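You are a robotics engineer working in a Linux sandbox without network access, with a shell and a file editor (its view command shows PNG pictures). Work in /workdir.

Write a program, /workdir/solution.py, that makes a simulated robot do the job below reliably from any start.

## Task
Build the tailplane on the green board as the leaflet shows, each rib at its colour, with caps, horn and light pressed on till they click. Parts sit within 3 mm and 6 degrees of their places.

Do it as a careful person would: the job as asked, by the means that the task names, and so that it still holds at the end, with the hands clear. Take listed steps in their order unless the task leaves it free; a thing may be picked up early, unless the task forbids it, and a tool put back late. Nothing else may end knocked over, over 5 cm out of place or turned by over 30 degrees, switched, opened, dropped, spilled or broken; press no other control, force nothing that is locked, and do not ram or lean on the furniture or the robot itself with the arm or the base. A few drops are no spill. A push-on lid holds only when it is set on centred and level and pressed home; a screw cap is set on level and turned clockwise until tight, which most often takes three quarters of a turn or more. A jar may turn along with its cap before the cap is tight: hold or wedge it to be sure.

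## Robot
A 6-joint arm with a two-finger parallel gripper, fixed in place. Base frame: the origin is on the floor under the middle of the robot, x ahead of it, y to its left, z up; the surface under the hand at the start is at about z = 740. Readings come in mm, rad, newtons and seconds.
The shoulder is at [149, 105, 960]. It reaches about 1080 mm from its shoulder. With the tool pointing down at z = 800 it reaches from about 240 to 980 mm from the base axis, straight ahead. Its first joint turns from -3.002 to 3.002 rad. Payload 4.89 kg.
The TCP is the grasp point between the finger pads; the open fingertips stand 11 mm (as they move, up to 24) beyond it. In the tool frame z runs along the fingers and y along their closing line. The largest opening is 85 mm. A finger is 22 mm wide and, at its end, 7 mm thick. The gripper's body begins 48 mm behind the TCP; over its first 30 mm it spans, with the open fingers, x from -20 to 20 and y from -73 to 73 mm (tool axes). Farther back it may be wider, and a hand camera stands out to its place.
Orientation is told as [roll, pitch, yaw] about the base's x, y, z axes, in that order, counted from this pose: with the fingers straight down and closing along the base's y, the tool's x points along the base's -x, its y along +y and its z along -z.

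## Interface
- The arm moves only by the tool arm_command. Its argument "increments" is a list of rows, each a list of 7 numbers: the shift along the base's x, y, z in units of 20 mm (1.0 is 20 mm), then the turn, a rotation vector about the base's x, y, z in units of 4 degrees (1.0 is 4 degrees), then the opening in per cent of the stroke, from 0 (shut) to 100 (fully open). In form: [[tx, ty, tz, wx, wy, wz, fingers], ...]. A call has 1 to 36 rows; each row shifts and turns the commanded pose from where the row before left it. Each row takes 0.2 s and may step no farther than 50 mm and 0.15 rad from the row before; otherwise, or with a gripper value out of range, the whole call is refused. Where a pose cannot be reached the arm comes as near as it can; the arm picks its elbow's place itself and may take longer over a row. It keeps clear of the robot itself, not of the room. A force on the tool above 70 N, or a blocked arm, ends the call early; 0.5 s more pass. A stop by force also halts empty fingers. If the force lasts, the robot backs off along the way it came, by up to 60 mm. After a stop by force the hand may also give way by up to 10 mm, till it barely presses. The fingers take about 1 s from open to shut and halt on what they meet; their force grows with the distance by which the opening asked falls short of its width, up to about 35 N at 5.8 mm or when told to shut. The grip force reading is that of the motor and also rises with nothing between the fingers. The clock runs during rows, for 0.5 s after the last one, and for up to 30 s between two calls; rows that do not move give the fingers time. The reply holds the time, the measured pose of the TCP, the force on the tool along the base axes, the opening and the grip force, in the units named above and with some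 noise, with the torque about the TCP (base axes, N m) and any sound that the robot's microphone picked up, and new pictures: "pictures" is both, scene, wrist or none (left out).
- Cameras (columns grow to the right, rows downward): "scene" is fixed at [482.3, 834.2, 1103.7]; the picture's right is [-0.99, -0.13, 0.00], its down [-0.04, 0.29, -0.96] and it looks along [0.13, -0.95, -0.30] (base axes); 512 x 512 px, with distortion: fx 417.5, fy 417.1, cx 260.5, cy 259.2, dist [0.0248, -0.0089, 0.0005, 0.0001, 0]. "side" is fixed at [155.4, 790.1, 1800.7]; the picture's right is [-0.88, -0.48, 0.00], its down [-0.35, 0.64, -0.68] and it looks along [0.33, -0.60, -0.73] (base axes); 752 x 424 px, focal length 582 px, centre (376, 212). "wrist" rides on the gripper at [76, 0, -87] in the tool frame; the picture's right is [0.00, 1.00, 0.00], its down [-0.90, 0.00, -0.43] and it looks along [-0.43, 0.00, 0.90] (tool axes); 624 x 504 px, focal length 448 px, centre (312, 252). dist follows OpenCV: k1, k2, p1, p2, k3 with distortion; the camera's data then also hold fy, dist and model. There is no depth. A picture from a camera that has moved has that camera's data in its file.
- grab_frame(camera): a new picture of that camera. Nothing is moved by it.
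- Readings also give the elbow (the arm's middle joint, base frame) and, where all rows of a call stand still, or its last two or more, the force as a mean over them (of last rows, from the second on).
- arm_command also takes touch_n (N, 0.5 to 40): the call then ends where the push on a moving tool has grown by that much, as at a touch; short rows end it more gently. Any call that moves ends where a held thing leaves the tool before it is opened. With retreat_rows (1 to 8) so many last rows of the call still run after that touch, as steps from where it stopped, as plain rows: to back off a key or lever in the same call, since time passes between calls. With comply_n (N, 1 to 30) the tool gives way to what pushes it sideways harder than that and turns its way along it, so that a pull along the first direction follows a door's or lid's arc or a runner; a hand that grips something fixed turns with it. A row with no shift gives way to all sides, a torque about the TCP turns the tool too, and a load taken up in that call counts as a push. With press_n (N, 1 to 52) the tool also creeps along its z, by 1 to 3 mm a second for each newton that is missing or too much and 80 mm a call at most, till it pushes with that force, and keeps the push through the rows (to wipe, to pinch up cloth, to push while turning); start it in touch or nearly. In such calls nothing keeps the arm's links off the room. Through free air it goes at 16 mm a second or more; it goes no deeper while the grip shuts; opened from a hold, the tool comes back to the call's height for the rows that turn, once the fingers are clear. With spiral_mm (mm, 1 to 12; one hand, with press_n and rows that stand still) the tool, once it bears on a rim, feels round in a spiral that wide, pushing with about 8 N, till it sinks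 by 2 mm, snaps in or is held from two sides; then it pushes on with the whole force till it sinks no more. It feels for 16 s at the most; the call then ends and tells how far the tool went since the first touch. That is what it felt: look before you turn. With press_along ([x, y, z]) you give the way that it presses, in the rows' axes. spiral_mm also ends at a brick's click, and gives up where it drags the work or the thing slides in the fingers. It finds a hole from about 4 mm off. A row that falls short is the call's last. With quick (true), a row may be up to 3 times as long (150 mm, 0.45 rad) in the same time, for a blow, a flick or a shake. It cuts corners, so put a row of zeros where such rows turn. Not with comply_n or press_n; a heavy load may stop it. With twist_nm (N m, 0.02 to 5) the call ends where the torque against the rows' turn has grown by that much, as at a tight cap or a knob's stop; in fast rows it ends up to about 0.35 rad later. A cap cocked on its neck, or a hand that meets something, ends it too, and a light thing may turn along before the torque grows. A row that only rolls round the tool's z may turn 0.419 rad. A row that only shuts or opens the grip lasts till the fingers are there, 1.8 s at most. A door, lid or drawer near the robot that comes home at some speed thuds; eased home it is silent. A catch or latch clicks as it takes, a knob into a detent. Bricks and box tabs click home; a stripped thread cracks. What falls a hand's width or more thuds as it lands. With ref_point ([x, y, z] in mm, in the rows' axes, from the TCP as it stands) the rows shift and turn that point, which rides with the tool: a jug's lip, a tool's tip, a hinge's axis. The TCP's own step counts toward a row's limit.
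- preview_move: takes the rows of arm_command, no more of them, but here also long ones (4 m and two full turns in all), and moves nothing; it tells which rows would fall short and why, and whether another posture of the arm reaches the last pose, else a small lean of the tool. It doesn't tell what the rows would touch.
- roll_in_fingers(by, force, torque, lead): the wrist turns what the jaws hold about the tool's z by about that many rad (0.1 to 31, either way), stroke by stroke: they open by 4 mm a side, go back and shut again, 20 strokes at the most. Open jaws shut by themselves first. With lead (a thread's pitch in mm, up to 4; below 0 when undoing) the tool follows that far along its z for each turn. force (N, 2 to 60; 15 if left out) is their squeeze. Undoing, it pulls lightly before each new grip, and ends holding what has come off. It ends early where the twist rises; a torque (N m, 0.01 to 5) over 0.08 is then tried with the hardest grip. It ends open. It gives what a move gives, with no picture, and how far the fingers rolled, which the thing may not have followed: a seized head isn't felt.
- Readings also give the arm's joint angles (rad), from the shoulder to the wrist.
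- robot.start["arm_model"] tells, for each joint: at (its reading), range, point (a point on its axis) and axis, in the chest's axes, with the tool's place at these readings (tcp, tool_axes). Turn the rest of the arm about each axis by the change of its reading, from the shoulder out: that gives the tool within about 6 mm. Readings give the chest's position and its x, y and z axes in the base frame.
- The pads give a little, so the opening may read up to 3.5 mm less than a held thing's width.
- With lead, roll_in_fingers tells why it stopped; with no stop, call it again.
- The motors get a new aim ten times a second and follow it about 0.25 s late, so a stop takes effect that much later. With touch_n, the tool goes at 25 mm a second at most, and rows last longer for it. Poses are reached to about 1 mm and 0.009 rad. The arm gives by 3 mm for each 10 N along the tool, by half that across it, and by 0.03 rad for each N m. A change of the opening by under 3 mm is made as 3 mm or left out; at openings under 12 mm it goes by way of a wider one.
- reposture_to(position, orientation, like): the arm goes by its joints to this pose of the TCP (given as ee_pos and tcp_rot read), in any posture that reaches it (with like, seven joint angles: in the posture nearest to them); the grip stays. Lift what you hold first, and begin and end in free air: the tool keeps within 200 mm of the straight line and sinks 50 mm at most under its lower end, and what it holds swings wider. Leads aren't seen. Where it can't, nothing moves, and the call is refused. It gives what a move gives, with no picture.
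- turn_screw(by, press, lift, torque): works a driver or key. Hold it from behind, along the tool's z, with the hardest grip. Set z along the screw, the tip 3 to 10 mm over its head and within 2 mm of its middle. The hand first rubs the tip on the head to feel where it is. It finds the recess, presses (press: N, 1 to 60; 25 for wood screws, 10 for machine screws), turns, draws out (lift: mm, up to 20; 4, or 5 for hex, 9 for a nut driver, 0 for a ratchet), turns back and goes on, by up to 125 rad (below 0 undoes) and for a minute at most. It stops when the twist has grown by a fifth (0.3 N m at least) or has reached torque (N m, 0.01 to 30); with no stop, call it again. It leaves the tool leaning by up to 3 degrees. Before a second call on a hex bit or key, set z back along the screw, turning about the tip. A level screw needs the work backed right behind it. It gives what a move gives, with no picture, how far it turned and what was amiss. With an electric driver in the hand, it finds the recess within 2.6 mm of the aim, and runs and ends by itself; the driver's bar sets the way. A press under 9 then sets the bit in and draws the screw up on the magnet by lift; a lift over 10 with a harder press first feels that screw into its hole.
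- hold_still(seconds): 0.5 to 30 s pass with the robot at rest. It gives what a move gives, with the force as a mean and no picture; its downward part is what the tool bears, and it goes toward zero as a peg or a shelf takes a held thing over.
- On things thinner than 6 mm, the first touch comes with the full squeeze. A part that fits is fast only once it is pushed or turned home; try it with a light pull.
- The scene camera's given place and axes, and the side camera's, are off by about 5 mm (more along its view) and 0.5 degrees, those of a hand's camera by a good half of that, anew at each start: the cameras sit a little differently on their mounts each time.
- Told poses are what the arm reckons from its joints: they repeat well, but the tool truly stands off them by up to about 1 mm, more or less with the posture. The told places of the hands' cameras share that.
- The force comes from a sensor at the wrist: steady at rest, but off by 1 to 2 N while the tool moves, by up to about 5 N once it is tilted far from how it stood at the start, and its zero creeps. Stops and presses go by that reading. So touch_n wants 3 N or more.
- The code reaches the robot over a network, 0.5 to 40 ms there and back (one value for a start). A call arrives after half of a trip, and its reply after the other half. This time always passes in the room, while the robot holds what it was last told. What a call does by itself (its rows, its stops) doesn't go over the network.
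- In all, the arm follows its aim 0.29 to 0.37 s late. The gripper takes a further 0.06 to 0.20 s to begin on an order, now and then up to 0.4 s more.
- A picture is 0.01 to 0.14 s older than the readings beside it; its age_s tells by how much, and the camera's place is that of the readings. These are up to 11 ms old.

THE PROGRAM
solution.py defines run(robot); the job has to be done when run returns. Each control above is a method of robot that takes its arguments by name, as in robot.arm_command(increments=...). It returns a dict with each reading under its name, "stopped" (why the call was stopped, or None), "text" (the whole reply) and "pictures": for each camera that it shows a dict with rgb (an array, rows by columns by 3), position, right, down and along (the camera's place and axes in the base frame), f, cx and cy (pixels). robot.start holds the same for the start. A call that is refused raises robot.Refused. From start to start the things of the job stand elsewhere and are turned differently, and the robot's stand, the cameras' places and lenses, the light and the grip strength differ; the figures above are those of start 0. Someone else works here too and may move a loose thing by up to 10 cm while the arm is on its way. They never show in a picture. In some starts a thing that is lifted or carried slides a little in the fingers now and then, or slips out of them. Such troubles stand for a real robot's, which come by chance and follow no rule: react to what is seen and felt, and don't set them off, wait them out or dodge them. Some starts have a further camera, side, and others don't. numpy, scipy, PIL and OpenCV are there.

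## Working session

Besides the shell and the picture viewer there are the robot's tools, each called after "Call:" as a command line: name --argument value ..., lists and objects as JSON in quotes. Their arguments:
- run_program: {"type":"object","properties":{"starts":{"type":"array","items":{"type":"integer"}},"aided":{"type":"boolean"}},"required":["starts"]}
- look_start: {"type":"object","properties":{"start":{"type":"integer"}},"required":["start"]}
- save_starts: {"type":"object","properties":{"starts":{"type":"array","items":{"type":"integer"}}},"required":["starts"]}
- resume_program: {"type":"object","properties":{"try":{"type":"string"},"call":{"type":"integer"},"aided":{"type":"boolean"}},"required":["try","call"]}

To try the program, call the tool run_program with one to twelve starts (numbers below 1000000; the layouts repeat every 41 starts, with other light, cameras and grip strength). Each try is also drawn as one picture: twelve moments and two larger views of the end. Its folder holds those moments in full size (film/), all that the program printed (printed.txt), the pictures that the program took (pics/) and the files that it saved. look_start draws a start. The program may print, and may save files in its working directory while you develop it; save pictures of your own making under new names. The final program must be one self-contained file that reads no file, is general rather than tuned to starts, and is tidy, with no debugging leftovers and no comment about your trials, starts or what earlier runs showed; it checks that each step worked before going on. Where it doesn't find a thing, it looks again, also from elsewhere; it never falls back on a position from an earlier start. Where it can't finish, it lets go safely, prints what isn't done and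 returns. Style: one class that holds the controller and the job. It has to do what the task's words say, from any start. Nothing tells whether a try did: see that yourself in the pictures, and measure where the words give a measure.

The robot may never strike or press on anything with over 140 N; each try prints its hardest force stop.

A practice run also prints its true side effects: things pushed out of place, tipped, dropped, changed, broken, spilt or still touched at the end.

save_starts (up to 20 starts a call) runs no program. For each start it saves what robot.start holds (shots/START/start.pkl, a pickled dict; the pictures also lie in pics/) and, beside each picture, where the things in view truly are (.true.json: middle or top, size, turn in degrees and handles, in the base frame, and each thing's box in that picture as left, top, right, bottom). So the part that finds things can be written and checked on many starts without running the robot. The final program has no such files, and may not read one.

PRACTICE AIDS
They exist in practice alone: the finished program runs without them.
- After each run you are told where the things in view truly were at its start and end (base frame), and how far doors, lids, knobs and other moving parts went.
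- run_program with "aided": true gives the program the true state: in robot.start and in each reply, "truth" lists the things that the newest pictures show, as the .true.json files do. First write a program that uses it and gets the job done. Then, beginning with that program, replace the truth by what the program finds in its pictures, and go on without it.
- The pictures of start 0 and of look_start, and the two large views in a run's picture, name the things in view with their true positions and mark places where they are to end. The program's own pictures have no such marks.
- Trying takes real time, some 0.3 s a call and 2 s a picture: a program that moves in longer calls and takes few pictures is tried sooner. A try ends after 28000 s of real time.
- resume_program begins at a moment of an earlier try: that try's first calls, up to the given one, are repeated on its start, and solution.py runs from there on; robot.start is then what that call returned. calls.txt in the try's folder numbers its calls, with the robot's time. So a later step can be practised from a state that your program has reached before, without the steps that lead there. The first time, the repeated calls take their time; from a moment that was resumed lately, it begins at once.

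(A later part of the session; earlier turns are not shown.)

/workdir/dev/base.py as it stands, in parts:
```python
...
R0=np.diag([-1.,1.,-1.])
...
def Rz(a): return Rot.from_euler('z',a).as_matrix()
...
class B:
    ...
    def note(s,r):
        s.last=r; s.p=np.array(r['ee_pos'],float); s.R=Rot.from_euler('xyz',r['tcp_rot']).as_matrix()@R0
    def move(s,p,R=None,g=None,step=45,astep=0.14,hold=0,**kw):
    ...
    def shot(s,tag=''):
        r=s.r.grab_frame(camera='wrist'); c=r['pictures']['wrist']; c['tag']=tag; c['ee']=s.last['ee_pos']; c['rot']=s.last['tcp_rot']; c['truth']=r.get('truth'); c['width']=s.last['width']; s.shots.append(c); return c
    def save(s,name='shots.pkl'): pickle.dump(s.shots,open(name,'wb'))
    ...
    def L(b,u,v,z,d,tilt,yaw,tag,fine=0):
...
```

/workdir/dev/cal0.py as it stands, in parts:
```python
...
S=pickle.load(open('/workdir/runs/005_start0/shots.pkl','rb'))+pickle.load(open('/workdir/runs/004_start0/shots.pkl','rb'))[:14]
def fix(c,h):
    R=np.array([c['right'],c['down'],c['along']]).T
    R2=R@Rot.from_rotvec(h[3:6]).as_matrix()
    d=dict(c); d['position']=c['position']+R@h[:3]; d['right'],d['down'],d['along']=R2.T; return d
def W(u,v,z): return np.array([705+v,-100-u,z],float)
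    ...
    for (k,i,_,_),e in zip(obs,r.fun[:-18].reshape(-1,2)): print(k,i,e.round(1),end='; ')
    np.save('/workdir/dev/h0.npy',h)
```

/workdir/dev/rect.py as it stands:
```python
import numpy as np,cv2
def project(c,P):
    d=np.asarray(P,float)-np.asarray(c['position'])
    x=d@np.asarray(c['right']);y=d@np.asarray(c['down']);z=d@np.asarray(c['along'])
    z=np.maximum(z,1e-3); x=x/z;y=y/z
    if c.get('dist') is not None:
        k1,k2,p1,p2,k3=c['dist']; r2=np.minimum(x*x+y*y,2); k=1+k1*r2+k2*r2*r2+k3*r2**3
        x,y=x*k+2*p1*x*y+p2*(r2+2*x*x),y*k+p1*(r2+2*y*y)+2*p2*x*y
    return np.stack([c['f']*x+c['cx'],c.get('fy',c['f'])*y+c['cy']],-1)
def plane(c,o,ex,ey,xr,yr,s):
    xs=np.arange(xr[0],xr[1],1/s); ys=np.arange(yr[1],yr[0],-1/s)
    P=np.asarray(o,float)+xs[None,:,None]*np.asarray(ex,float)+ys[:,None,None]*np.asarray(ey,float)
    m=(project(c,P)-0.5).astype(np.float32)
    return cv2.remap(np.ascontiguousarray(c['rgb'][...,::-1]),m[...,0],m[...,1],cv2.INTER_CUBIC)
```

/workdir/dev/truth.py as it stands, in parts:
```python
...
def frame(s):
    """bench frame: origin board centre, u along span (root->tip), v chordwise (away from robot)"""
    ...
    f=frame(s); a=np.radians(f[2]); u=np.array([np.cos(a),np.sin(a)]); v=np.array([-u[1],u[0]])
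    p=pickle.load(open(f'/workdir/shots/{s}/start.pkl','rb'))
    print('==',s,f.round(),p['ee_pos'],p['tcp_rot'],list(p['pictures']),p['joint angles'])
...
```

View /tmp/m.png

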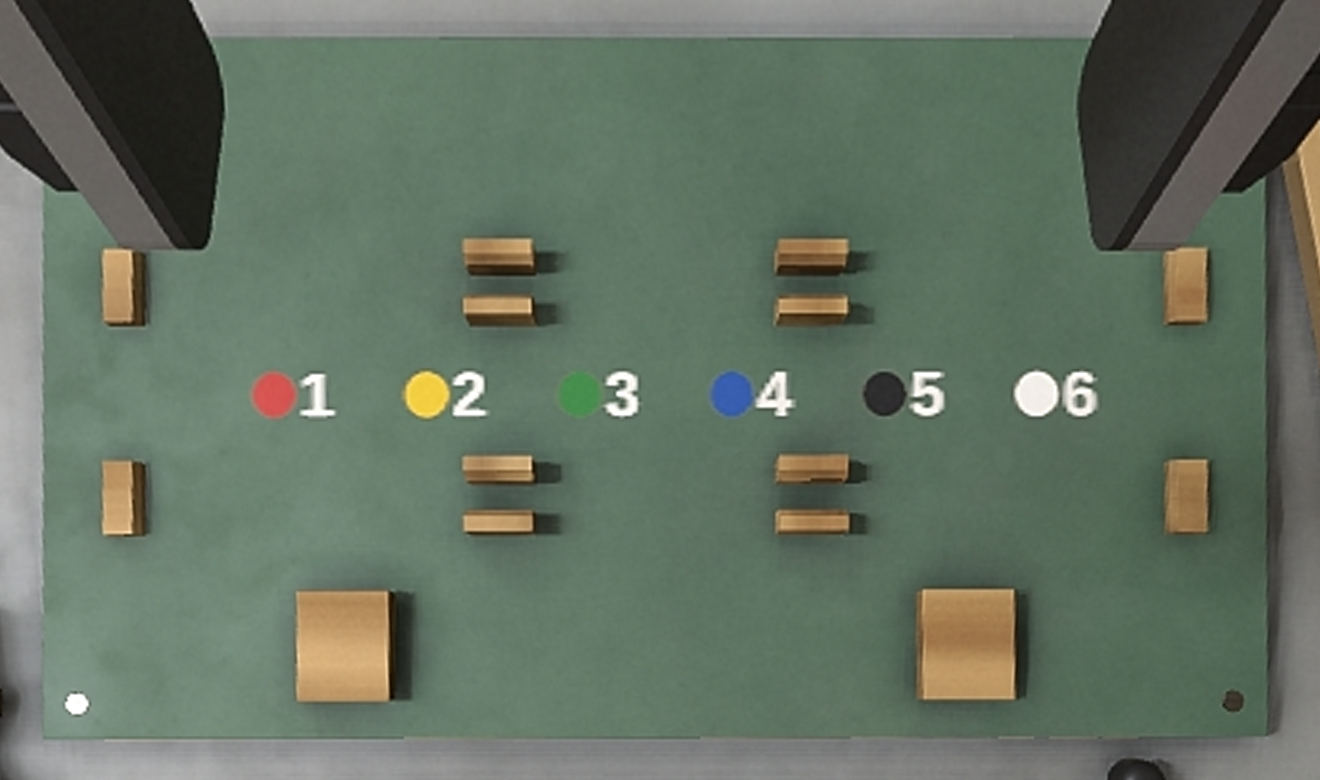

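```bash
cd /workdir; cat > dev/meas.py <<'E'
from cal0 import *
H=np.load('/workdir/dev/h0.npy')
U=np.array([0,-1.,0]);V=np.array([1.,0,0]);Z=np.array([0,0,1.])
def grid(k,o,ex,ey,xr,yr,s,step=5,gain=1.0,c=None):
    im=plane(c or fix(S[k],H),o,ex,ey,xr,yr,s)
    im=np.clip(255*(im/255.)**(1/gain),0,255).astype(np.uint8)
    for x in np.arange(np.ceil(xr[0]/step)*step,xr[1],step):
        for y in np.arange(np.ceil(yr[0]/step)*step,yr[1],step):
            px,py=int(round((x-xr[0])*s)),int(round((yr[1]-y)*s))
            big=x%10==0 and y%10==0
            cv2.drawMarker(im,(px,py),(255,255,0) if big else (255,0,255),0,5 if big else 2)
        if x%10==0: cv2.putText(im,'%d'%x,(int((x-xr[0])*s)-10,10),0,0.35,(0,255,255))
    for y in np.arange(np.ceil(yr[0]/10)*10,yr[1],10): cv2.putText(im,'%d'%y,(0,int((yr[1]-y)*s)+4),0,0.35,(0,255,255))
    return im
def stack(rows,name='/tmp/m.png'):
    R=[]
    for r in rows:
        r=r if isinstance(r,list) else [r]; h=max(i.shape[0] for i in r)
        R.append(np.hstack([np.pad(i,((0,h-i.shape[0]+3),(0,3),(0,0))) for i in r]))
    w=max(r.shape[1] for r in R)
    cv2.imwrite(name,np.vstack([np.pad(r,((0,0),(0,w-r.shape[1]),(0,0))) for r in R]))
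E
cd dev; python3 - <<'E'
from meas import *
a=grid(10,W(-240,-131-80+0,744),V,Z,(-5,170),(-5,40),10,gain=1.4)
b=grid(12,W(-240,-131-80+0,744),V,Z,(-5,80),(-5,40),10,gain=1.4)
c=grid(11,W(-240,-131-80+0,744),V,Z,(80,170),(-5,40),10,gain=1.4)
d=grid(52,W(0,-170.5,744),U,Z,(55,180),(-5,35),10,gain=1.8)
e=grid(50,W(-62,0,752),-V,Z,(-55,55),(-3,22),10,gain=1.4)
f=grid(51,W(0,-47,752),U,Z,(-190,-160),(-3,22),10,gain=1.4)
g=grid(52,W(0,-100,752),U,Z,(80,125),(-3,22),10,gain=1.4)
stack([a,[b,c],[d,g],[e,f]])
E
```

```text
(no output)
```

View /tmp/m.png

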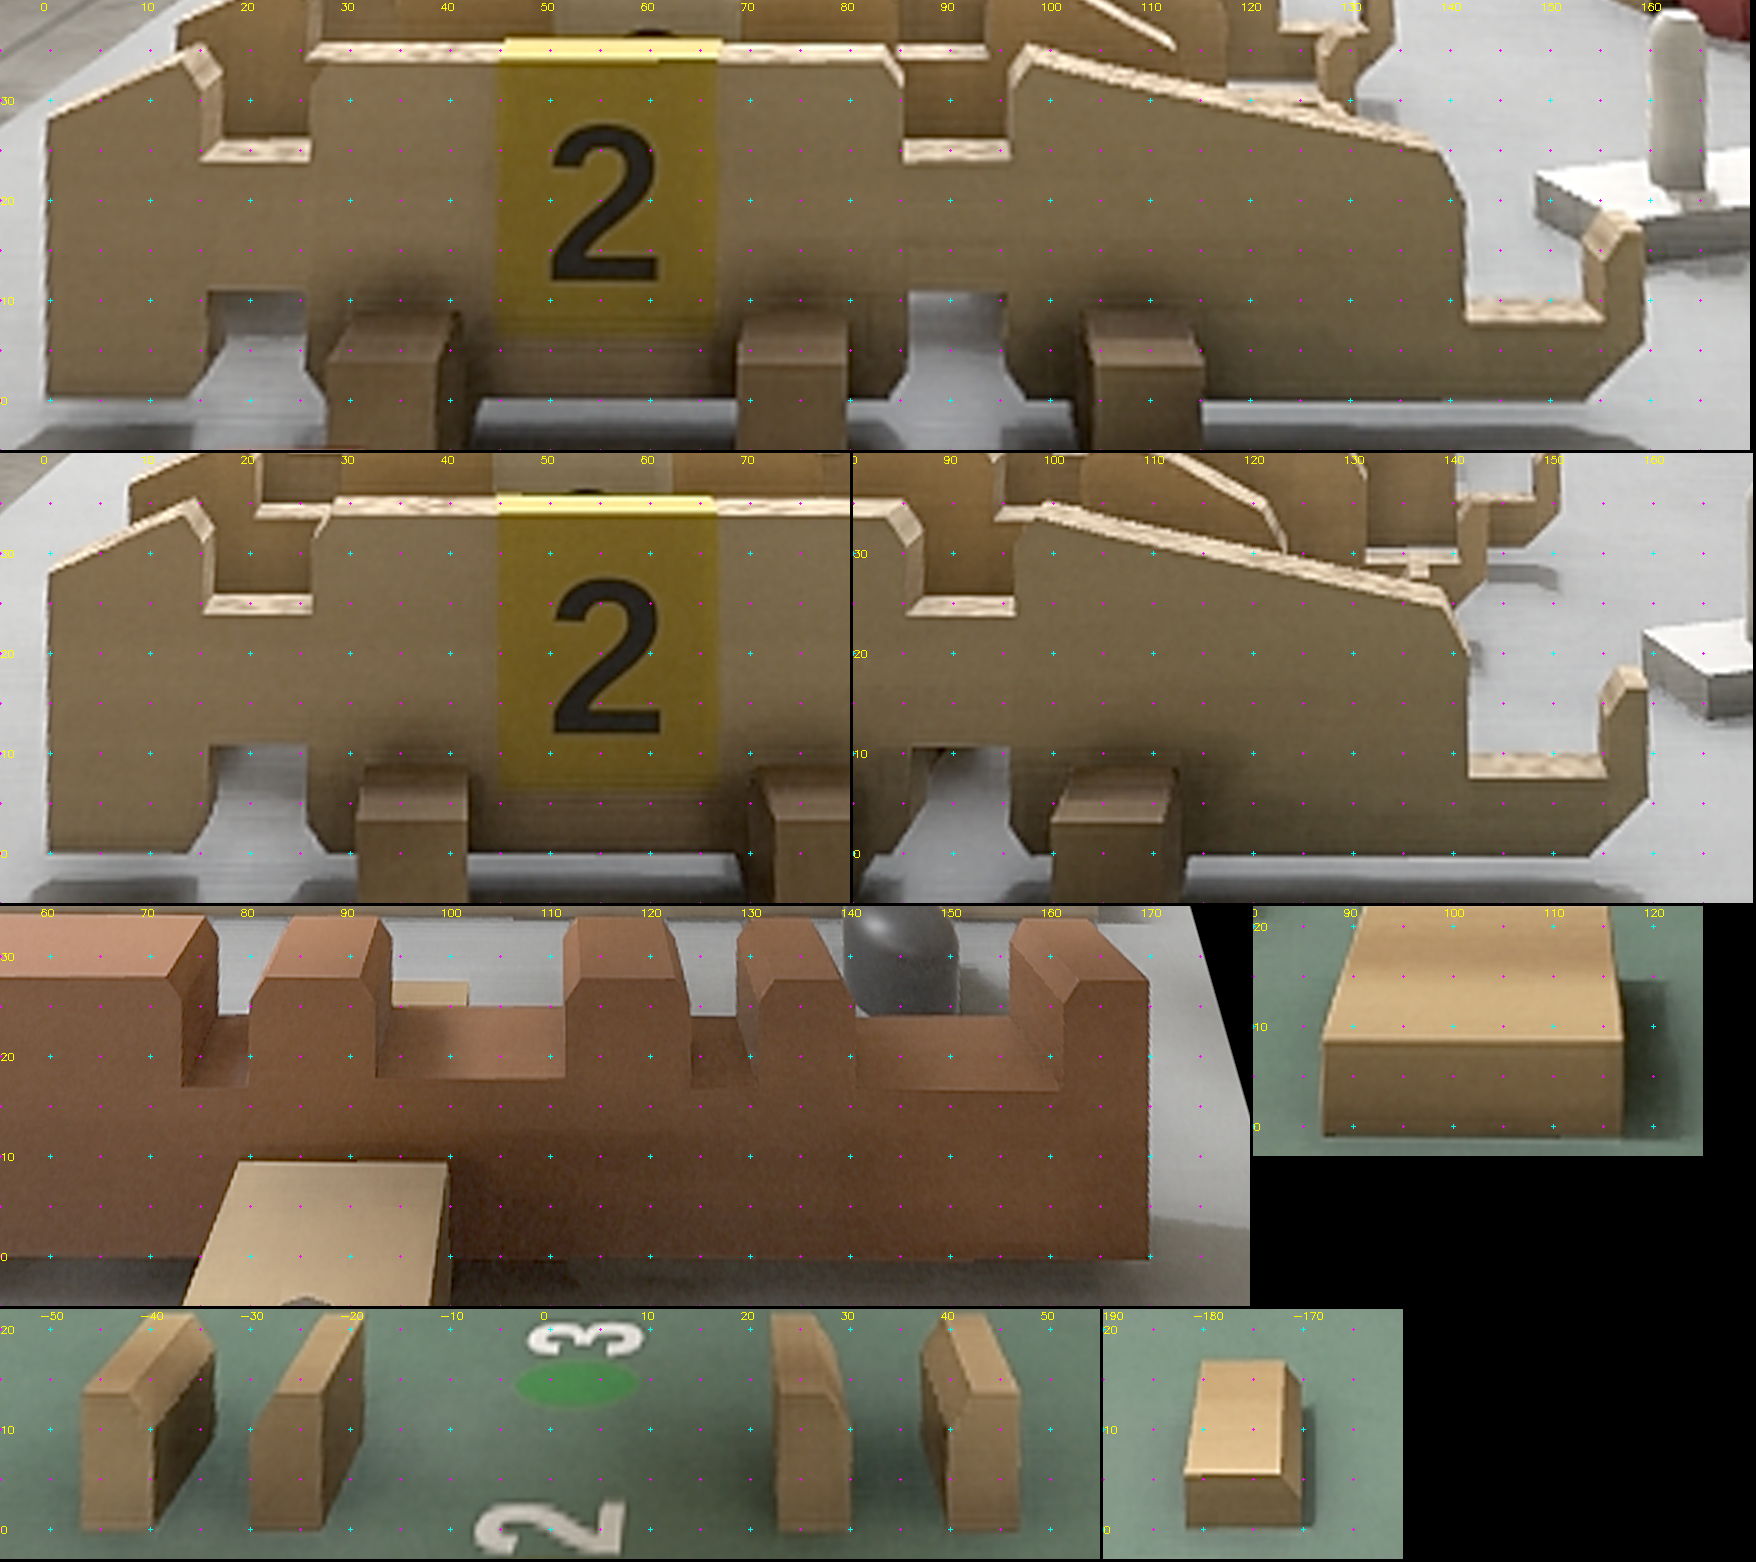

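```bash
cd /workdir/dev; python3 - <<'E'
from meas import *
def fr(x,y,yaw):
    a=np.radians(yaw); return np.array([x,y,740.]),np.array([np.cos(a),np.sin(a),0]),np.array([-np.sin(a),np.cos(a),0])
o,ex,ey=fr(845,229,80)
a=grid(18,o-10*ex,ey,Z,(-88,88),(-4,38),10,gain=1.8)
o,ex,ey=fr(789,313,-81)
b=grid(22,o-25.5*ex,ey,Z,(-73,73),(-4,38),10,gain=2.0)
c=grid(20,o+30*Z,ey,-ex,(-73,73),(-32,32),7,gain=1.2)
c2=grid(23,o-68*ey,ex,Z,(-30,30),(-4,50),8,gain=1.2)
o,ex,ey=fr(820,139,-97)
d=grid(18,o+9*ex,ey,Z,(-44,44),(-4,32),10,gain=0.8)
d2=grid(26,o+0*ex,ey,Z,(-44,44),(-4,32),10,gain=0.8)
stack([a,b,[c,c2],[d,d2]])
E
```

```text
(no output)
```

View /tmp/m.png

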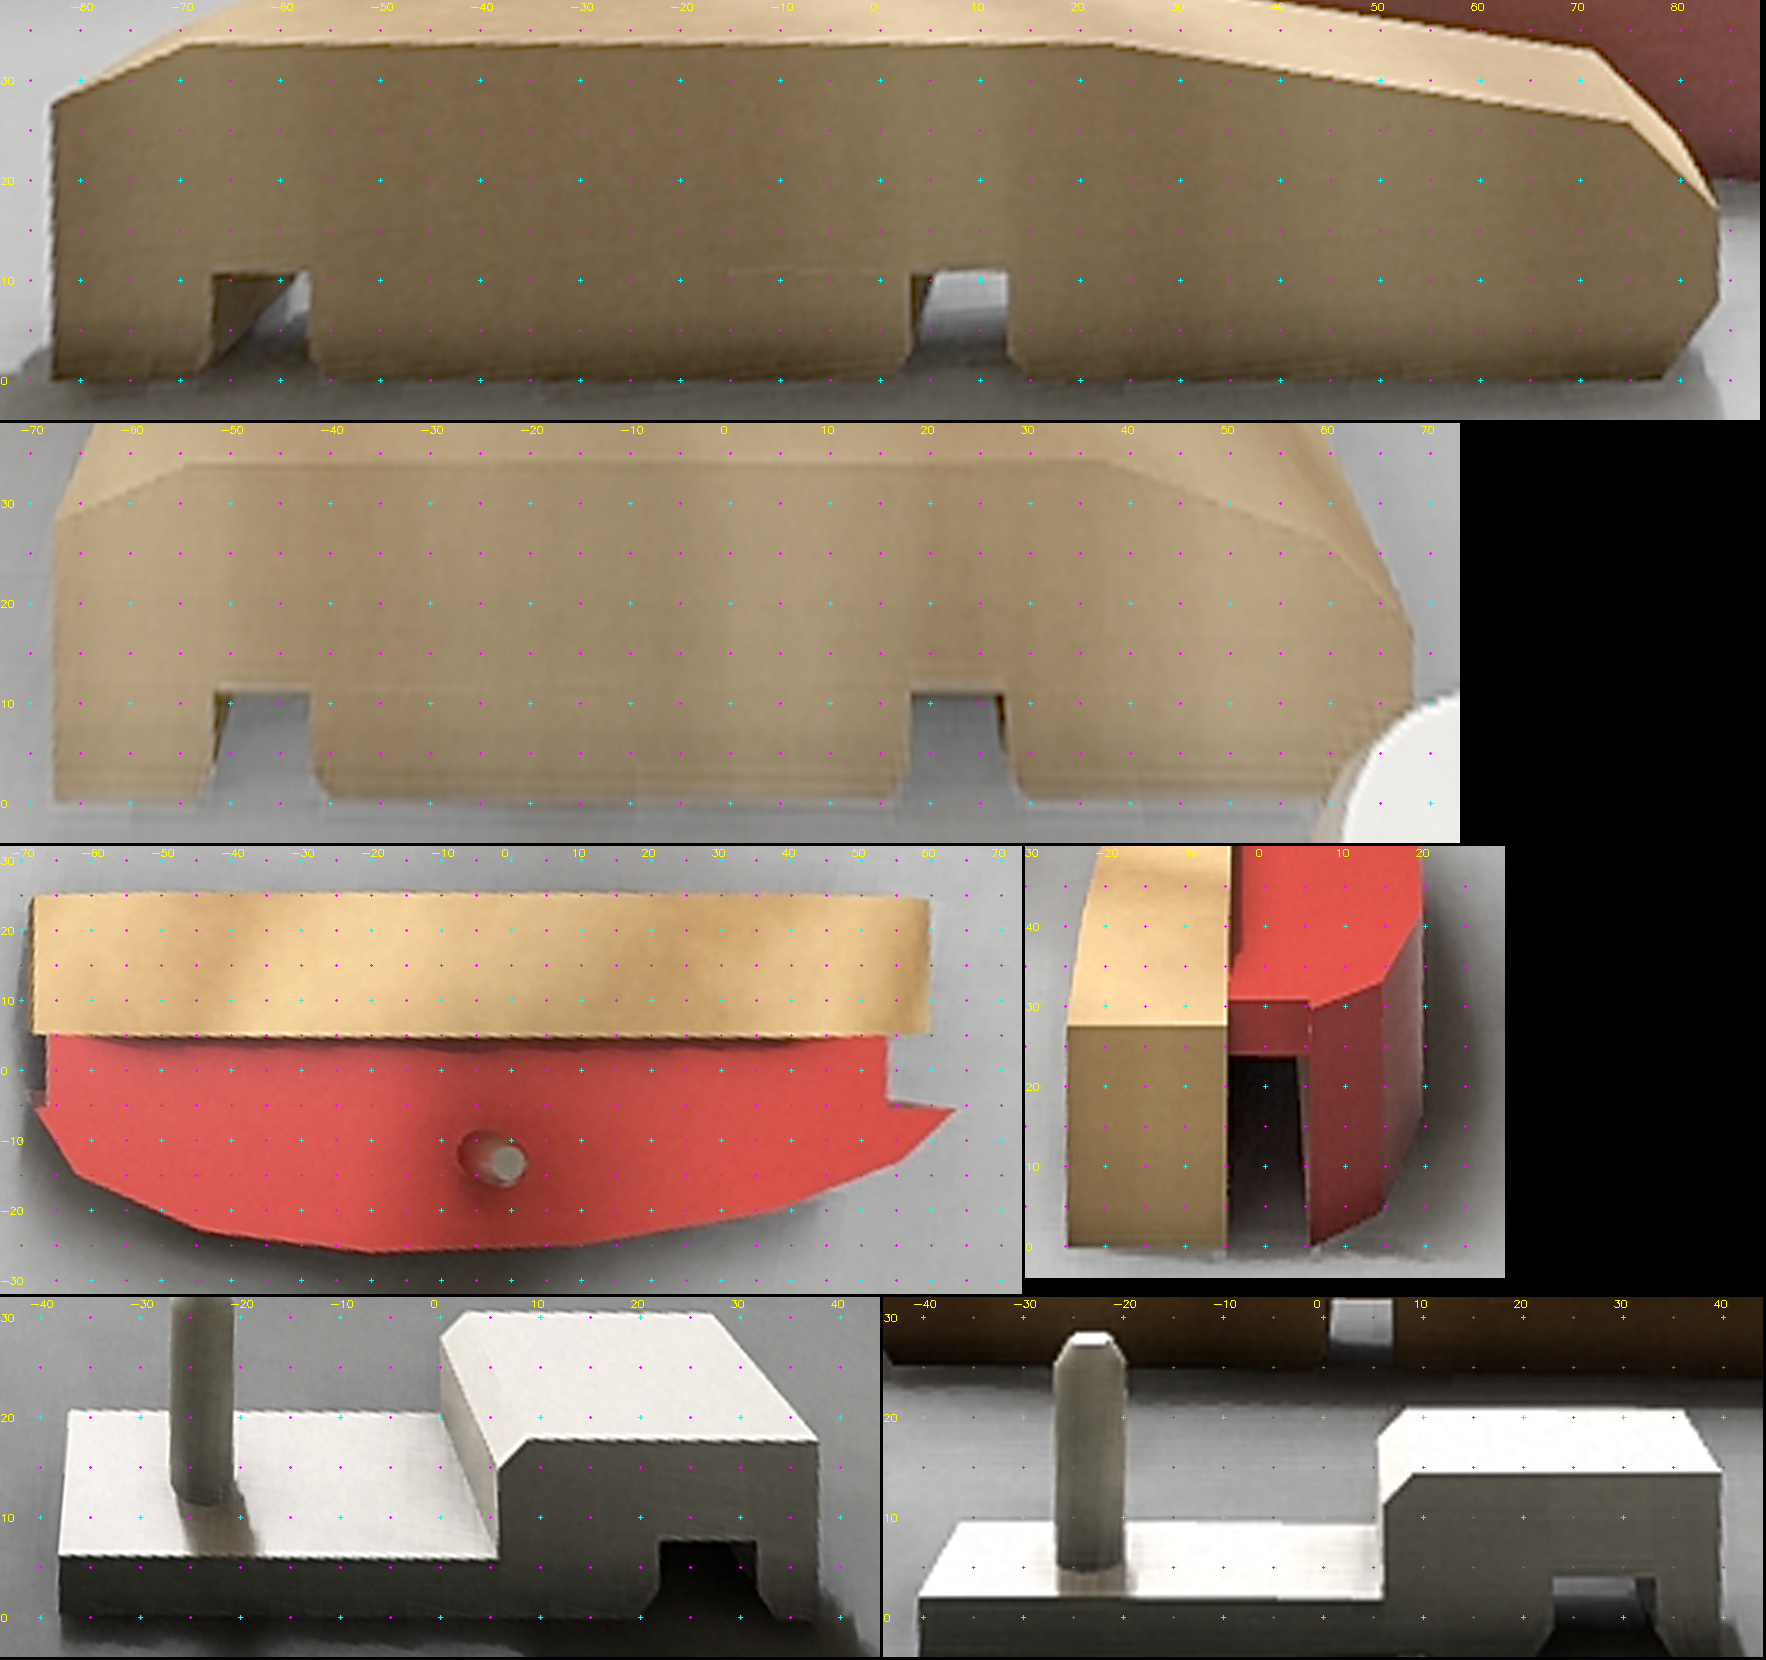

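```bash
cd /workdir/dev; python3 - <<'E'
from meas import *
def fr(x,y,yaw):
    a=np.radians(yaw); return np.array([x,y,740.]),np.array([np.cos(a),np.sin(a),0]),np.array([-np.sin(a),np.cos(a),0])
o,ex,ey=fr(667,-510,1)
a=grid(27,o+12*Z,ex,ey,(-155,-35),(-32,32),7,gain=1.2)
b=grid(28,o+12*Z,ex,ey,(35,155),(-32,32),7,gain=1.2)
c=grid(31,W(0,0,752),U,V,(295,385),(-230,-175),9,gain=1.4)
d=grid(39,W(531,10,740),[-0.5,-0.866,0],Z,(-25,15),(-10,30),10,gain=1.6)
e=grid(37,W(190,-210,740),V,Z,(-20,20),(-10,30),10,gain=2.2)
f=grid(38,W(0,-143,740),U,Z,(255,345),(-3,22),10,gain=1.6)
g=grid(32,W(0,-222,740),U,Z,(330,385),(-3,22),10,gain=1.6)
stack([[a,b],[c,d,e],[f,g]])
E
```

```text
(no output)
```

View /tmp/m.png

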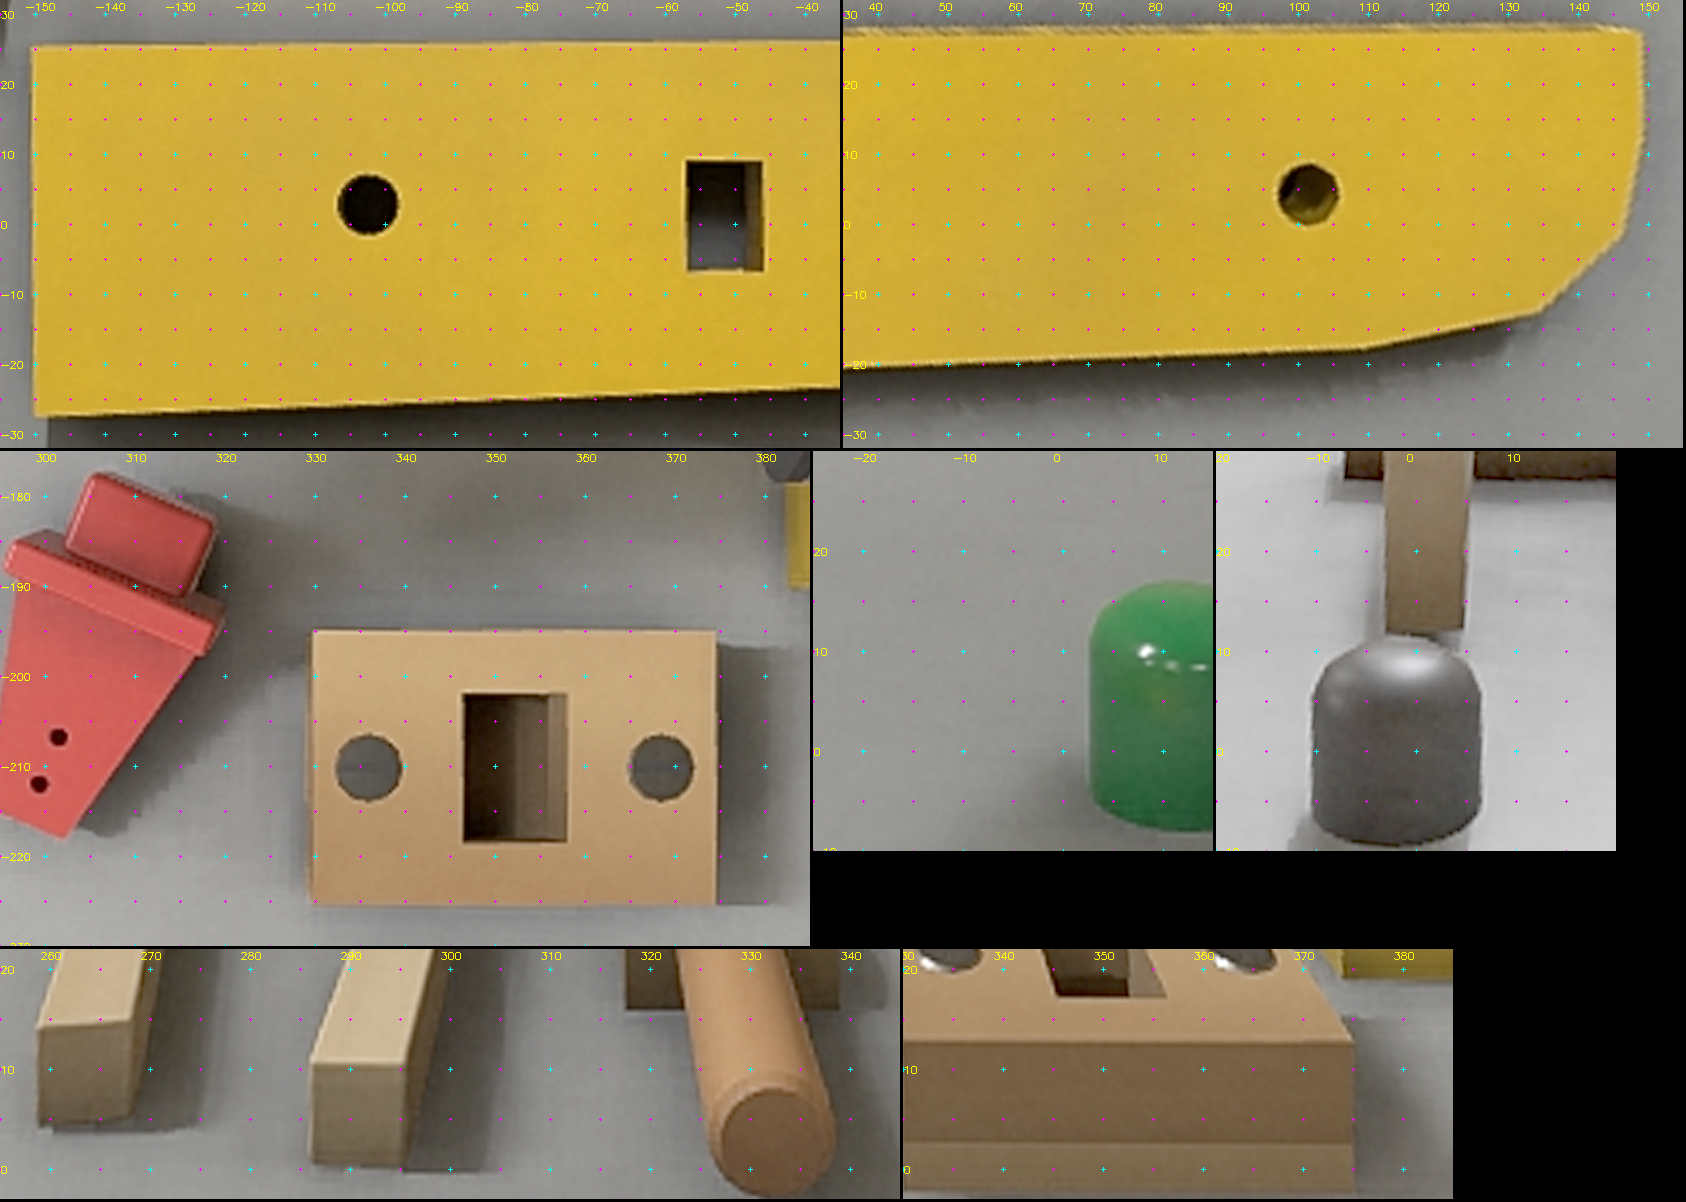

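```bash
cd /workdir; cat > dev/e3.py <<'E'
def run(robot):
    b=B(robot)
    def scene(tag):
        c=robot.grab_frame(camera='scene')['pictures']['scene']; c['tag']=tag; c['ee']=b.last['ee_pos']; c['rot']=b.last['tcp_rot']; c['width']=b.last['width']; b.shots.append(c)
    b.move([520,200,1000],R0); b.move([520,500,990],R0,hold=2); scene('side')
    b.move(b.p,Rz(np.pi/2+0.13)@R0,hold=2)
    for g in (100,60,25,0):
        b.move(b.p,g=g,hold=6); scene('front'); print(g,b.last['width'],b.last['grasp_force'])
    b.move([520,200,1000],R0,g=100)
    b.move([520,-620,900],R0)
    for g in (100,80,60,40,25,12,0):
        b.move([520,-620,790],R0,g=g,hold=6); b.shot('g%d'%g)
        b.move([520,-620,772],R0)
        r=b.move([520,-620,745],R0,step=3,touch_n=4)
        print(g,r['width'],r['ee_pos'],r['force'],r['stopped'],r['time'])
        if g==40: print(r['text'])
        r=robot.hold_still(seconds=0.5); b.note(r); print('   ',r['ee_pos'],r['force'],r.get('mean force'))
    r=b.move(b.p-[0,0,3],R0,hold=3); print('   ',r['ee_pos'],r['force'],r.get('mean force'))
    r=b.move(b.p-[0,0,3],R0,hold=3); print('   ',r['ee_pos'],r['force'],r.get('mean force'))
    r=b.move(b.p+[0,0,30],R0,hold=3,g=100); print('   ',r['ee_pos'],r['force'],r.get('mean force'))
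    b.move([520,-500,900],R0)
    b.L(352,-210,770,170,0,0,'horn'); b.L(352,-210,770,170,68,-90,'horn'); b.L(352,-210,770,170,60,0,'horn'); b.L(352,-210,770,170,68,70,'horn')
    b.save()
E
cat dev/base.py dev/e3.py > solution.py
```

```text
(no output)
```

Call:
run_program --starts '[2]'

```text
start 2: the program ran to its end; ended at 105 s after 71 calls; force stops 0; side effects: pressed on chest with the arm or base; picture: runs/006_start2/film.png
truly, at the start (base frame, mm): main spar middle [545.0, -100.0, 758.0], turned -90.0 degrees; hinge spar middle [589.0, -100.0, 758.0], turned -90.0 degrees; red rib middle [626.0, 254.0, 761.0], turned -90.0 degrees; yellow rib middle [624.0, 143.0, 761.0], turned -90.0 degrees; green rib middle [621.0, 328.0, 761.0], turned -90.0 degrees; blue rib middle [619.0, 217.0, 761.0], turned -90.0 degrees; black rib middle [616.0, 291.0, 761.0], turned -90.0 degrees; white rib middle [614.0, 180.0, 761.0], turned -90.0 degrees; root block middle [874.0, 210.0, 757.0], turned -76.0 degrees; tip block middle [863.0, 317.0, 760.0], turned -84.0 degrees; hinge bracket middle [753.0, 203.0, 754.0], turned 177.0 degrees; hinge bracket middle [823.0, 125.0, 754.0], turned -100.0 degrees; elevator middle [784.0, -520.0, 746.0], turned 1.0 degrees; stringer middle [753.0, -352.0, 745.0], turned -168.0 degrees; stringer middle [773.0, -619.0, 745.0], turned -167.0 degrees; leading edge rod middle [746.0, -432.0, 750.0], turned 0.0 degrees
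truly, at the end (base frame, mm): main spar middle [545.0, -100.0, 758.0], turned -90.0 degrees; hinge spar middle [589.0, -100.0, 758.0], turned -90.0 degrees; red rib middle [626.0, 254.0, 761.0], turned -90.0 degrees; yellow rib middle [624.0, 143.0, 761.0], turned -90.0 degrees; green rib middle [621.0, 328.0, 761.0], turned -90.0 degrees; blue rib middle [619.0, 217.0, 761.0], turned -90.0 degrees; black rib middle [616.0, 291.0, 761.0], turned -90.0 degrees; white rib middle [614.0, 180.0, 761.0], turned -90.0 degrees; root block middle [874.0, 210.0, 757.0], turned -76.0 degrees; tip block middle [863.0, 317.0, 760.0], turned -84.0 degrees; hinge bracket middle [753.0, 203.0, 754.0], turned 177.0 degrees; hinge bracket middle [823.0, 125.0, 754.0], turned -100.0 degrees; elevator middle [784.0, -520.0, 746.0], turned 1.0 degrees; stringer middle [753.0, -352.0, 745.0], turned -168.0 degrees; stringer middle [773.0, -619.0, 745.0], turned -167.0 degrees; leading edge rod middle [746.0, -432.0, 750.0], turned 0.0 degrees
 stopped in row 8: the arm was blocked (forearm on something outside); the commanded pose is now the measured one
40 33.9 [523.4, -615.2, 779.2] [0.8, 0.3, 0.3] stopped in row 8: the arm was blocked (forearm on something outside); the commanded pose is now the measured one 53.8
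time: 53.8
ee_pos: [523.4, -615.2, 779.2]
tcp_rot: [-0.021, -0.014, 0.003]
force: [0.8, 0.3, 0.3]
ft_torque: [-0.05, 0.11, -0.01]
width: 33.9
grasp_force: 0.2
joint angles: [-1.101, 0.869, 0.0, 1.285, 2.18, 1.567, -1.103]
elbow: [213.2, -286.0, 1234.0]
joints allow a turn about the tool's z of: [4.014, -1.92]
the forearm leant on something, up to 80 N
chest position: [0.0, 0.0, 960.0]
chest axes: [[1.0, -0.0001, 0.0], [0.0001, 1.0, 0.0], [0.0, 0.0, 1.0]]
hardest press of base, trunk or arm so far: 79 N
stops so far: 4
stopped in row 8: the arm was blocked (forearm on something outside); the commanded pose is now the measured one
    [523.4, -614.9, 779.1] [0.6, 0.4, 0.2] [0.65, 0.37, 0.17]
STOP stopped in row 7: the arm was blocked (forearm on something outside); the commanded pose is now the measured one
25 20.8 [523.6, -614.8, 780.6] [0.3, 0.7, 0.5] stopped in row 7: the arm was blocked (forearm on something outside); the commanded pose is now the measured one 60.5
    [523.5, -614.6, 780.6] [0.6, 0.6, 0.6] [0.38, 0.72, 0.54]
STOP stopped in row 7: the arm was blocked (forearm on something outside); the commanded pose is now the measured one
12 9.9 [522.5, -615.2, 780.6] [0.3, 0.7, 0.0] stopped in row 7: the arm was blocked (forearm on something outside); the commanded pose is now the measured one 67.4
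    [522.4, -614.9, 780.4] [0.4, 0.4, 0.0] [0.39, 0.61, -0.14]
STOP stopped in row 7: the arm was blocked (forearm on something outside); the commanded pose is now the measured one
0 0.0 [523.6, -621.2, 773.3] [0.2, 0.9, 0.5] stopped in row 7: the arm was blocked (forearm on something outside); the commanded pose is now the measured one 73.7
    [523.9, -621.6, 773.6] [-0.3, 1.0, 0.3] [-0.21, 1.19, 0.21]
STOP stopped in row 3: the arm was blocked (forearm on something outside); the commanded pose is now the measured one
    [524.1, -612.6, 779.1] [-0.4, 0.2, 0.0] [-0.33, 1.07, -0.56]
    [523.8, -612.9, 776.8] [-0.4, 0.4, 0.2] [-0.49, 0.31, 0.33]
    [523.8, -612.1, 806.4] [0.2, 0.4, -0.3] [-0.12, 0.57, 0.11]
12 horn [-0.3  0.5 -0.3][-0.1   0.06 -0.41]
13 horn [ 0.4 -0.7  0.3][-0.07 -0.08  0.18]
14 horn [ 1.1 -0.4  0.3][ 0.09  0.24 -0.05]
15 horn [ 0.2 -0.4  0.3][-0.31  0.12 -0.33]
```

```bash
cd /workdir/runs/006_start2; head -14 printed.txt | cut -c1-200; python3 - <<'E'
import pickle,cv2,numpy as np,sys
sys.path.insert(0,'/workdir/dev')
from meas import *
from base import Rot,R0
S2=pickle.load(open('shots.pkl','rb'))
ims=[]
for k in (0,1,3,4):
    c=S2[k]; R=Rot.from_euler('xyz',c['rot']).as_matrix()@R0
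    ex=R[:,0] if k==0 else R[:,1]
    ims.append(grid(0,c['ee'],ex,-R[:,2],(-125,125) if k==0 else (-85,85),(-35,200),2.4,step=10,gain=2.0,c=c))
stack([ims,[cv2.resize(np.clip(255*(S2[k]['rgb'][250:,:,::-1]/255.)**0.6,0,255).astype(np.uint8),None,fx=0.73,fy=0.73) for k in (6,8,9,11)]])
E
```

```text
100 85.1 0.1
60 51.2 0.0
25 21.1 0.1
0 0.0 25.3
STOP stopped in row 7: the arm was blocked (forearm on something outside); the commanded pose is now the measured one
100 84.8 [522.3, -615.1, 780.4] [-0.6, 0.5, 0.7] stopped in row 7: the arm was blocked (forearm on something outside); the commanded pose is now the measured one 34.1
    [522.4, -615.0, 780.5] [-0.1, 0.6, 0.5] [-0.22, 0.53, 0.52]
STOP stopped in row 7: the arm was blocked (forearm on something outside); the commanded pose is now the measured one
80 68.0 [522.2, -615.1, 778.6] [-0.4, 1.1, 0.3] stopped in row 7: the arm was blocked (forearm on something outside); the commanded pose is now the measured one 40.9
    [522.2, -614.9, 778.9] [-0.5, 0.9, 0.3] [-0.33, 0.83, 0.24]
STOP stopped in row 7: the arm was blocked (forearm on something outside); the commanded pose is now the measured one
60 50.9 [522.2, -623.4, 774.7] [-0.9, 1.3, 0.5] stopped in row 7: the arm was blocked (forearm on something outside); the commanded pose is now the measured one 46.9
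    [523.0, -623.8, 775.2] [-0.5, 0.9, 0.7] [-0.33, 1.04, 0.66]
STOP stopped in row 8: the arm was blocked (forearm on something outside); the commanded pose is now the measured one
```

View /tmp/m.png

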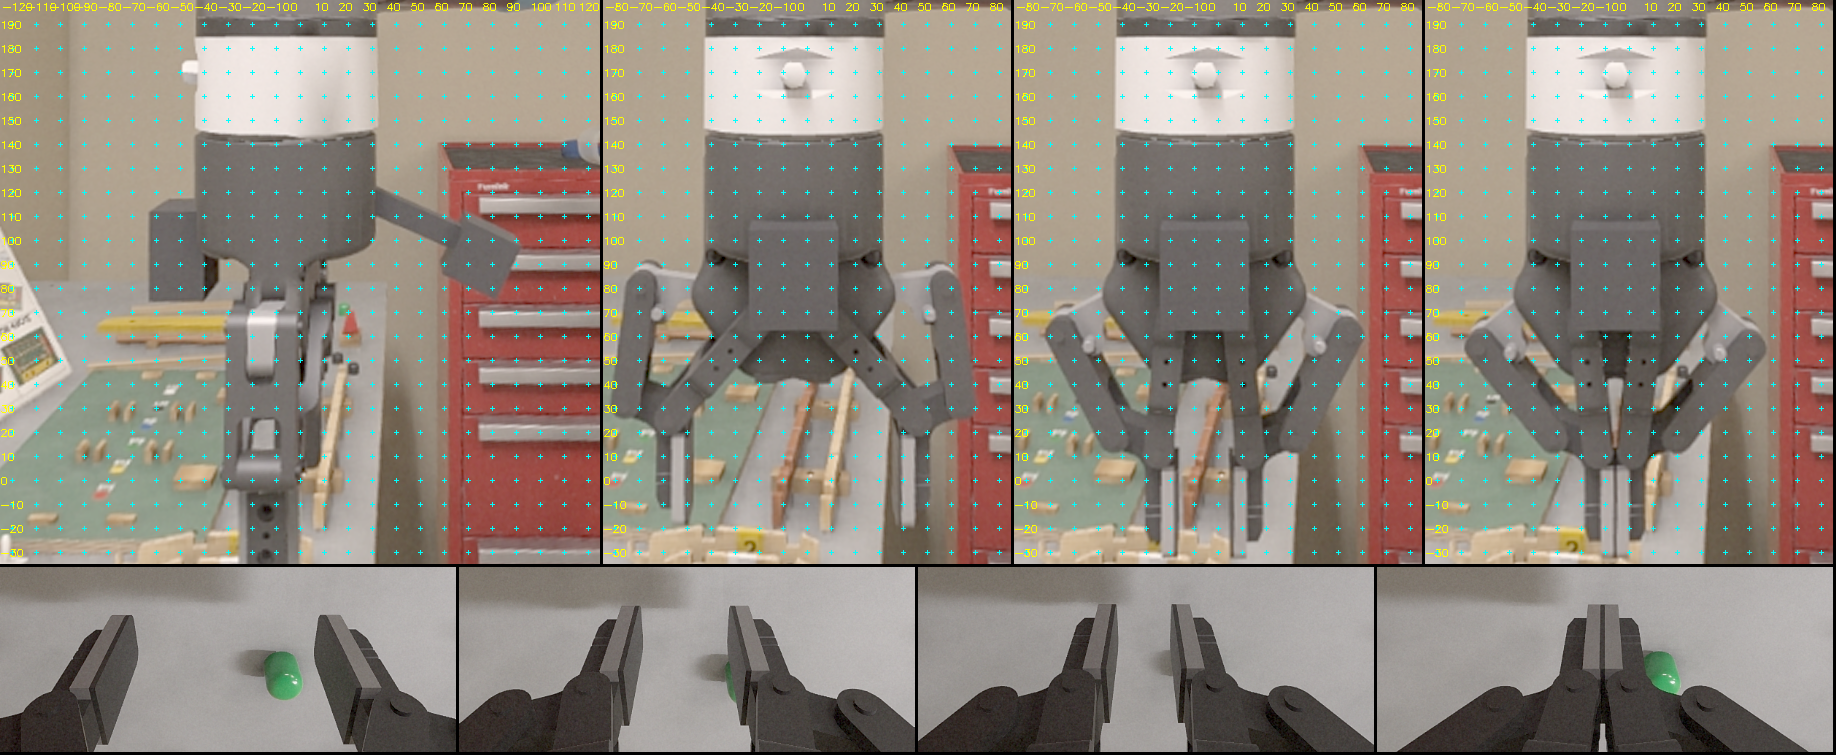

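```bash
cd /workdir/dev; python3 - <<'E'
from meas import *
from truth import frame
ims=[]
for z in (985,):
  for s in (0,4,7,6,24,3):
    f=frame(s); a=np.radians(f[2]); u=np.array([np.cos(a),np.sin(a),0]); v=np.array([-u[1],u[0],0])
    p=pickle.load(open(f'/workdir/shots/{s}/start.pkl','rb'))
    c=p['pictures']['side' if s in(0,4,7,24) else 'scene']
    print(s,[round(x) for x in ((c['position']-[*f[:2],0])@u,(c['position']-[*f[:2],0])@v,c['position'][2])],'base',np.array([60-f[0],-f[1],0])@u,np.array([60-f[0],-f[1],0])@v)
    im=plane(c,[f[0],f[1],z],u,v,(200,1000),(-1000,-200),0.7)
    for x in range(200,1000,100):
        cv2.putText(im,str(x),(int((x-200)*.7),12),0,0.4,(0,255,255))
        for y in range(-1000,-200,100):
            cv2.drawMarker(im,(int((x-200)*.7),int((-200-y)*.7)),(255,255,0),0,7)
            if x==200: cv2.putText(im,str(y),(0,int((-200-y)*.7)),0,0.4,(0,255,255))
    ims.append(im)
stack([ims[:3],ims[3:]])
E
```

```text
0 [-890, -550, 1801] base -100.00000000000003 -645.0
4 [-707, 170, 1527] base -150.00000000000006 -745.0
7 [-572, -380, 1774] base 107.27983335821644 -612.7112908632927
6 [-782, -705, 1252] base -3.741295971395164e-14 -745.0
24 [778, -528, 1955] base -142.8355697996826 -662.5483399593903
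3 [716, -837, 1300] base -50.00000000000004 -795.0
```

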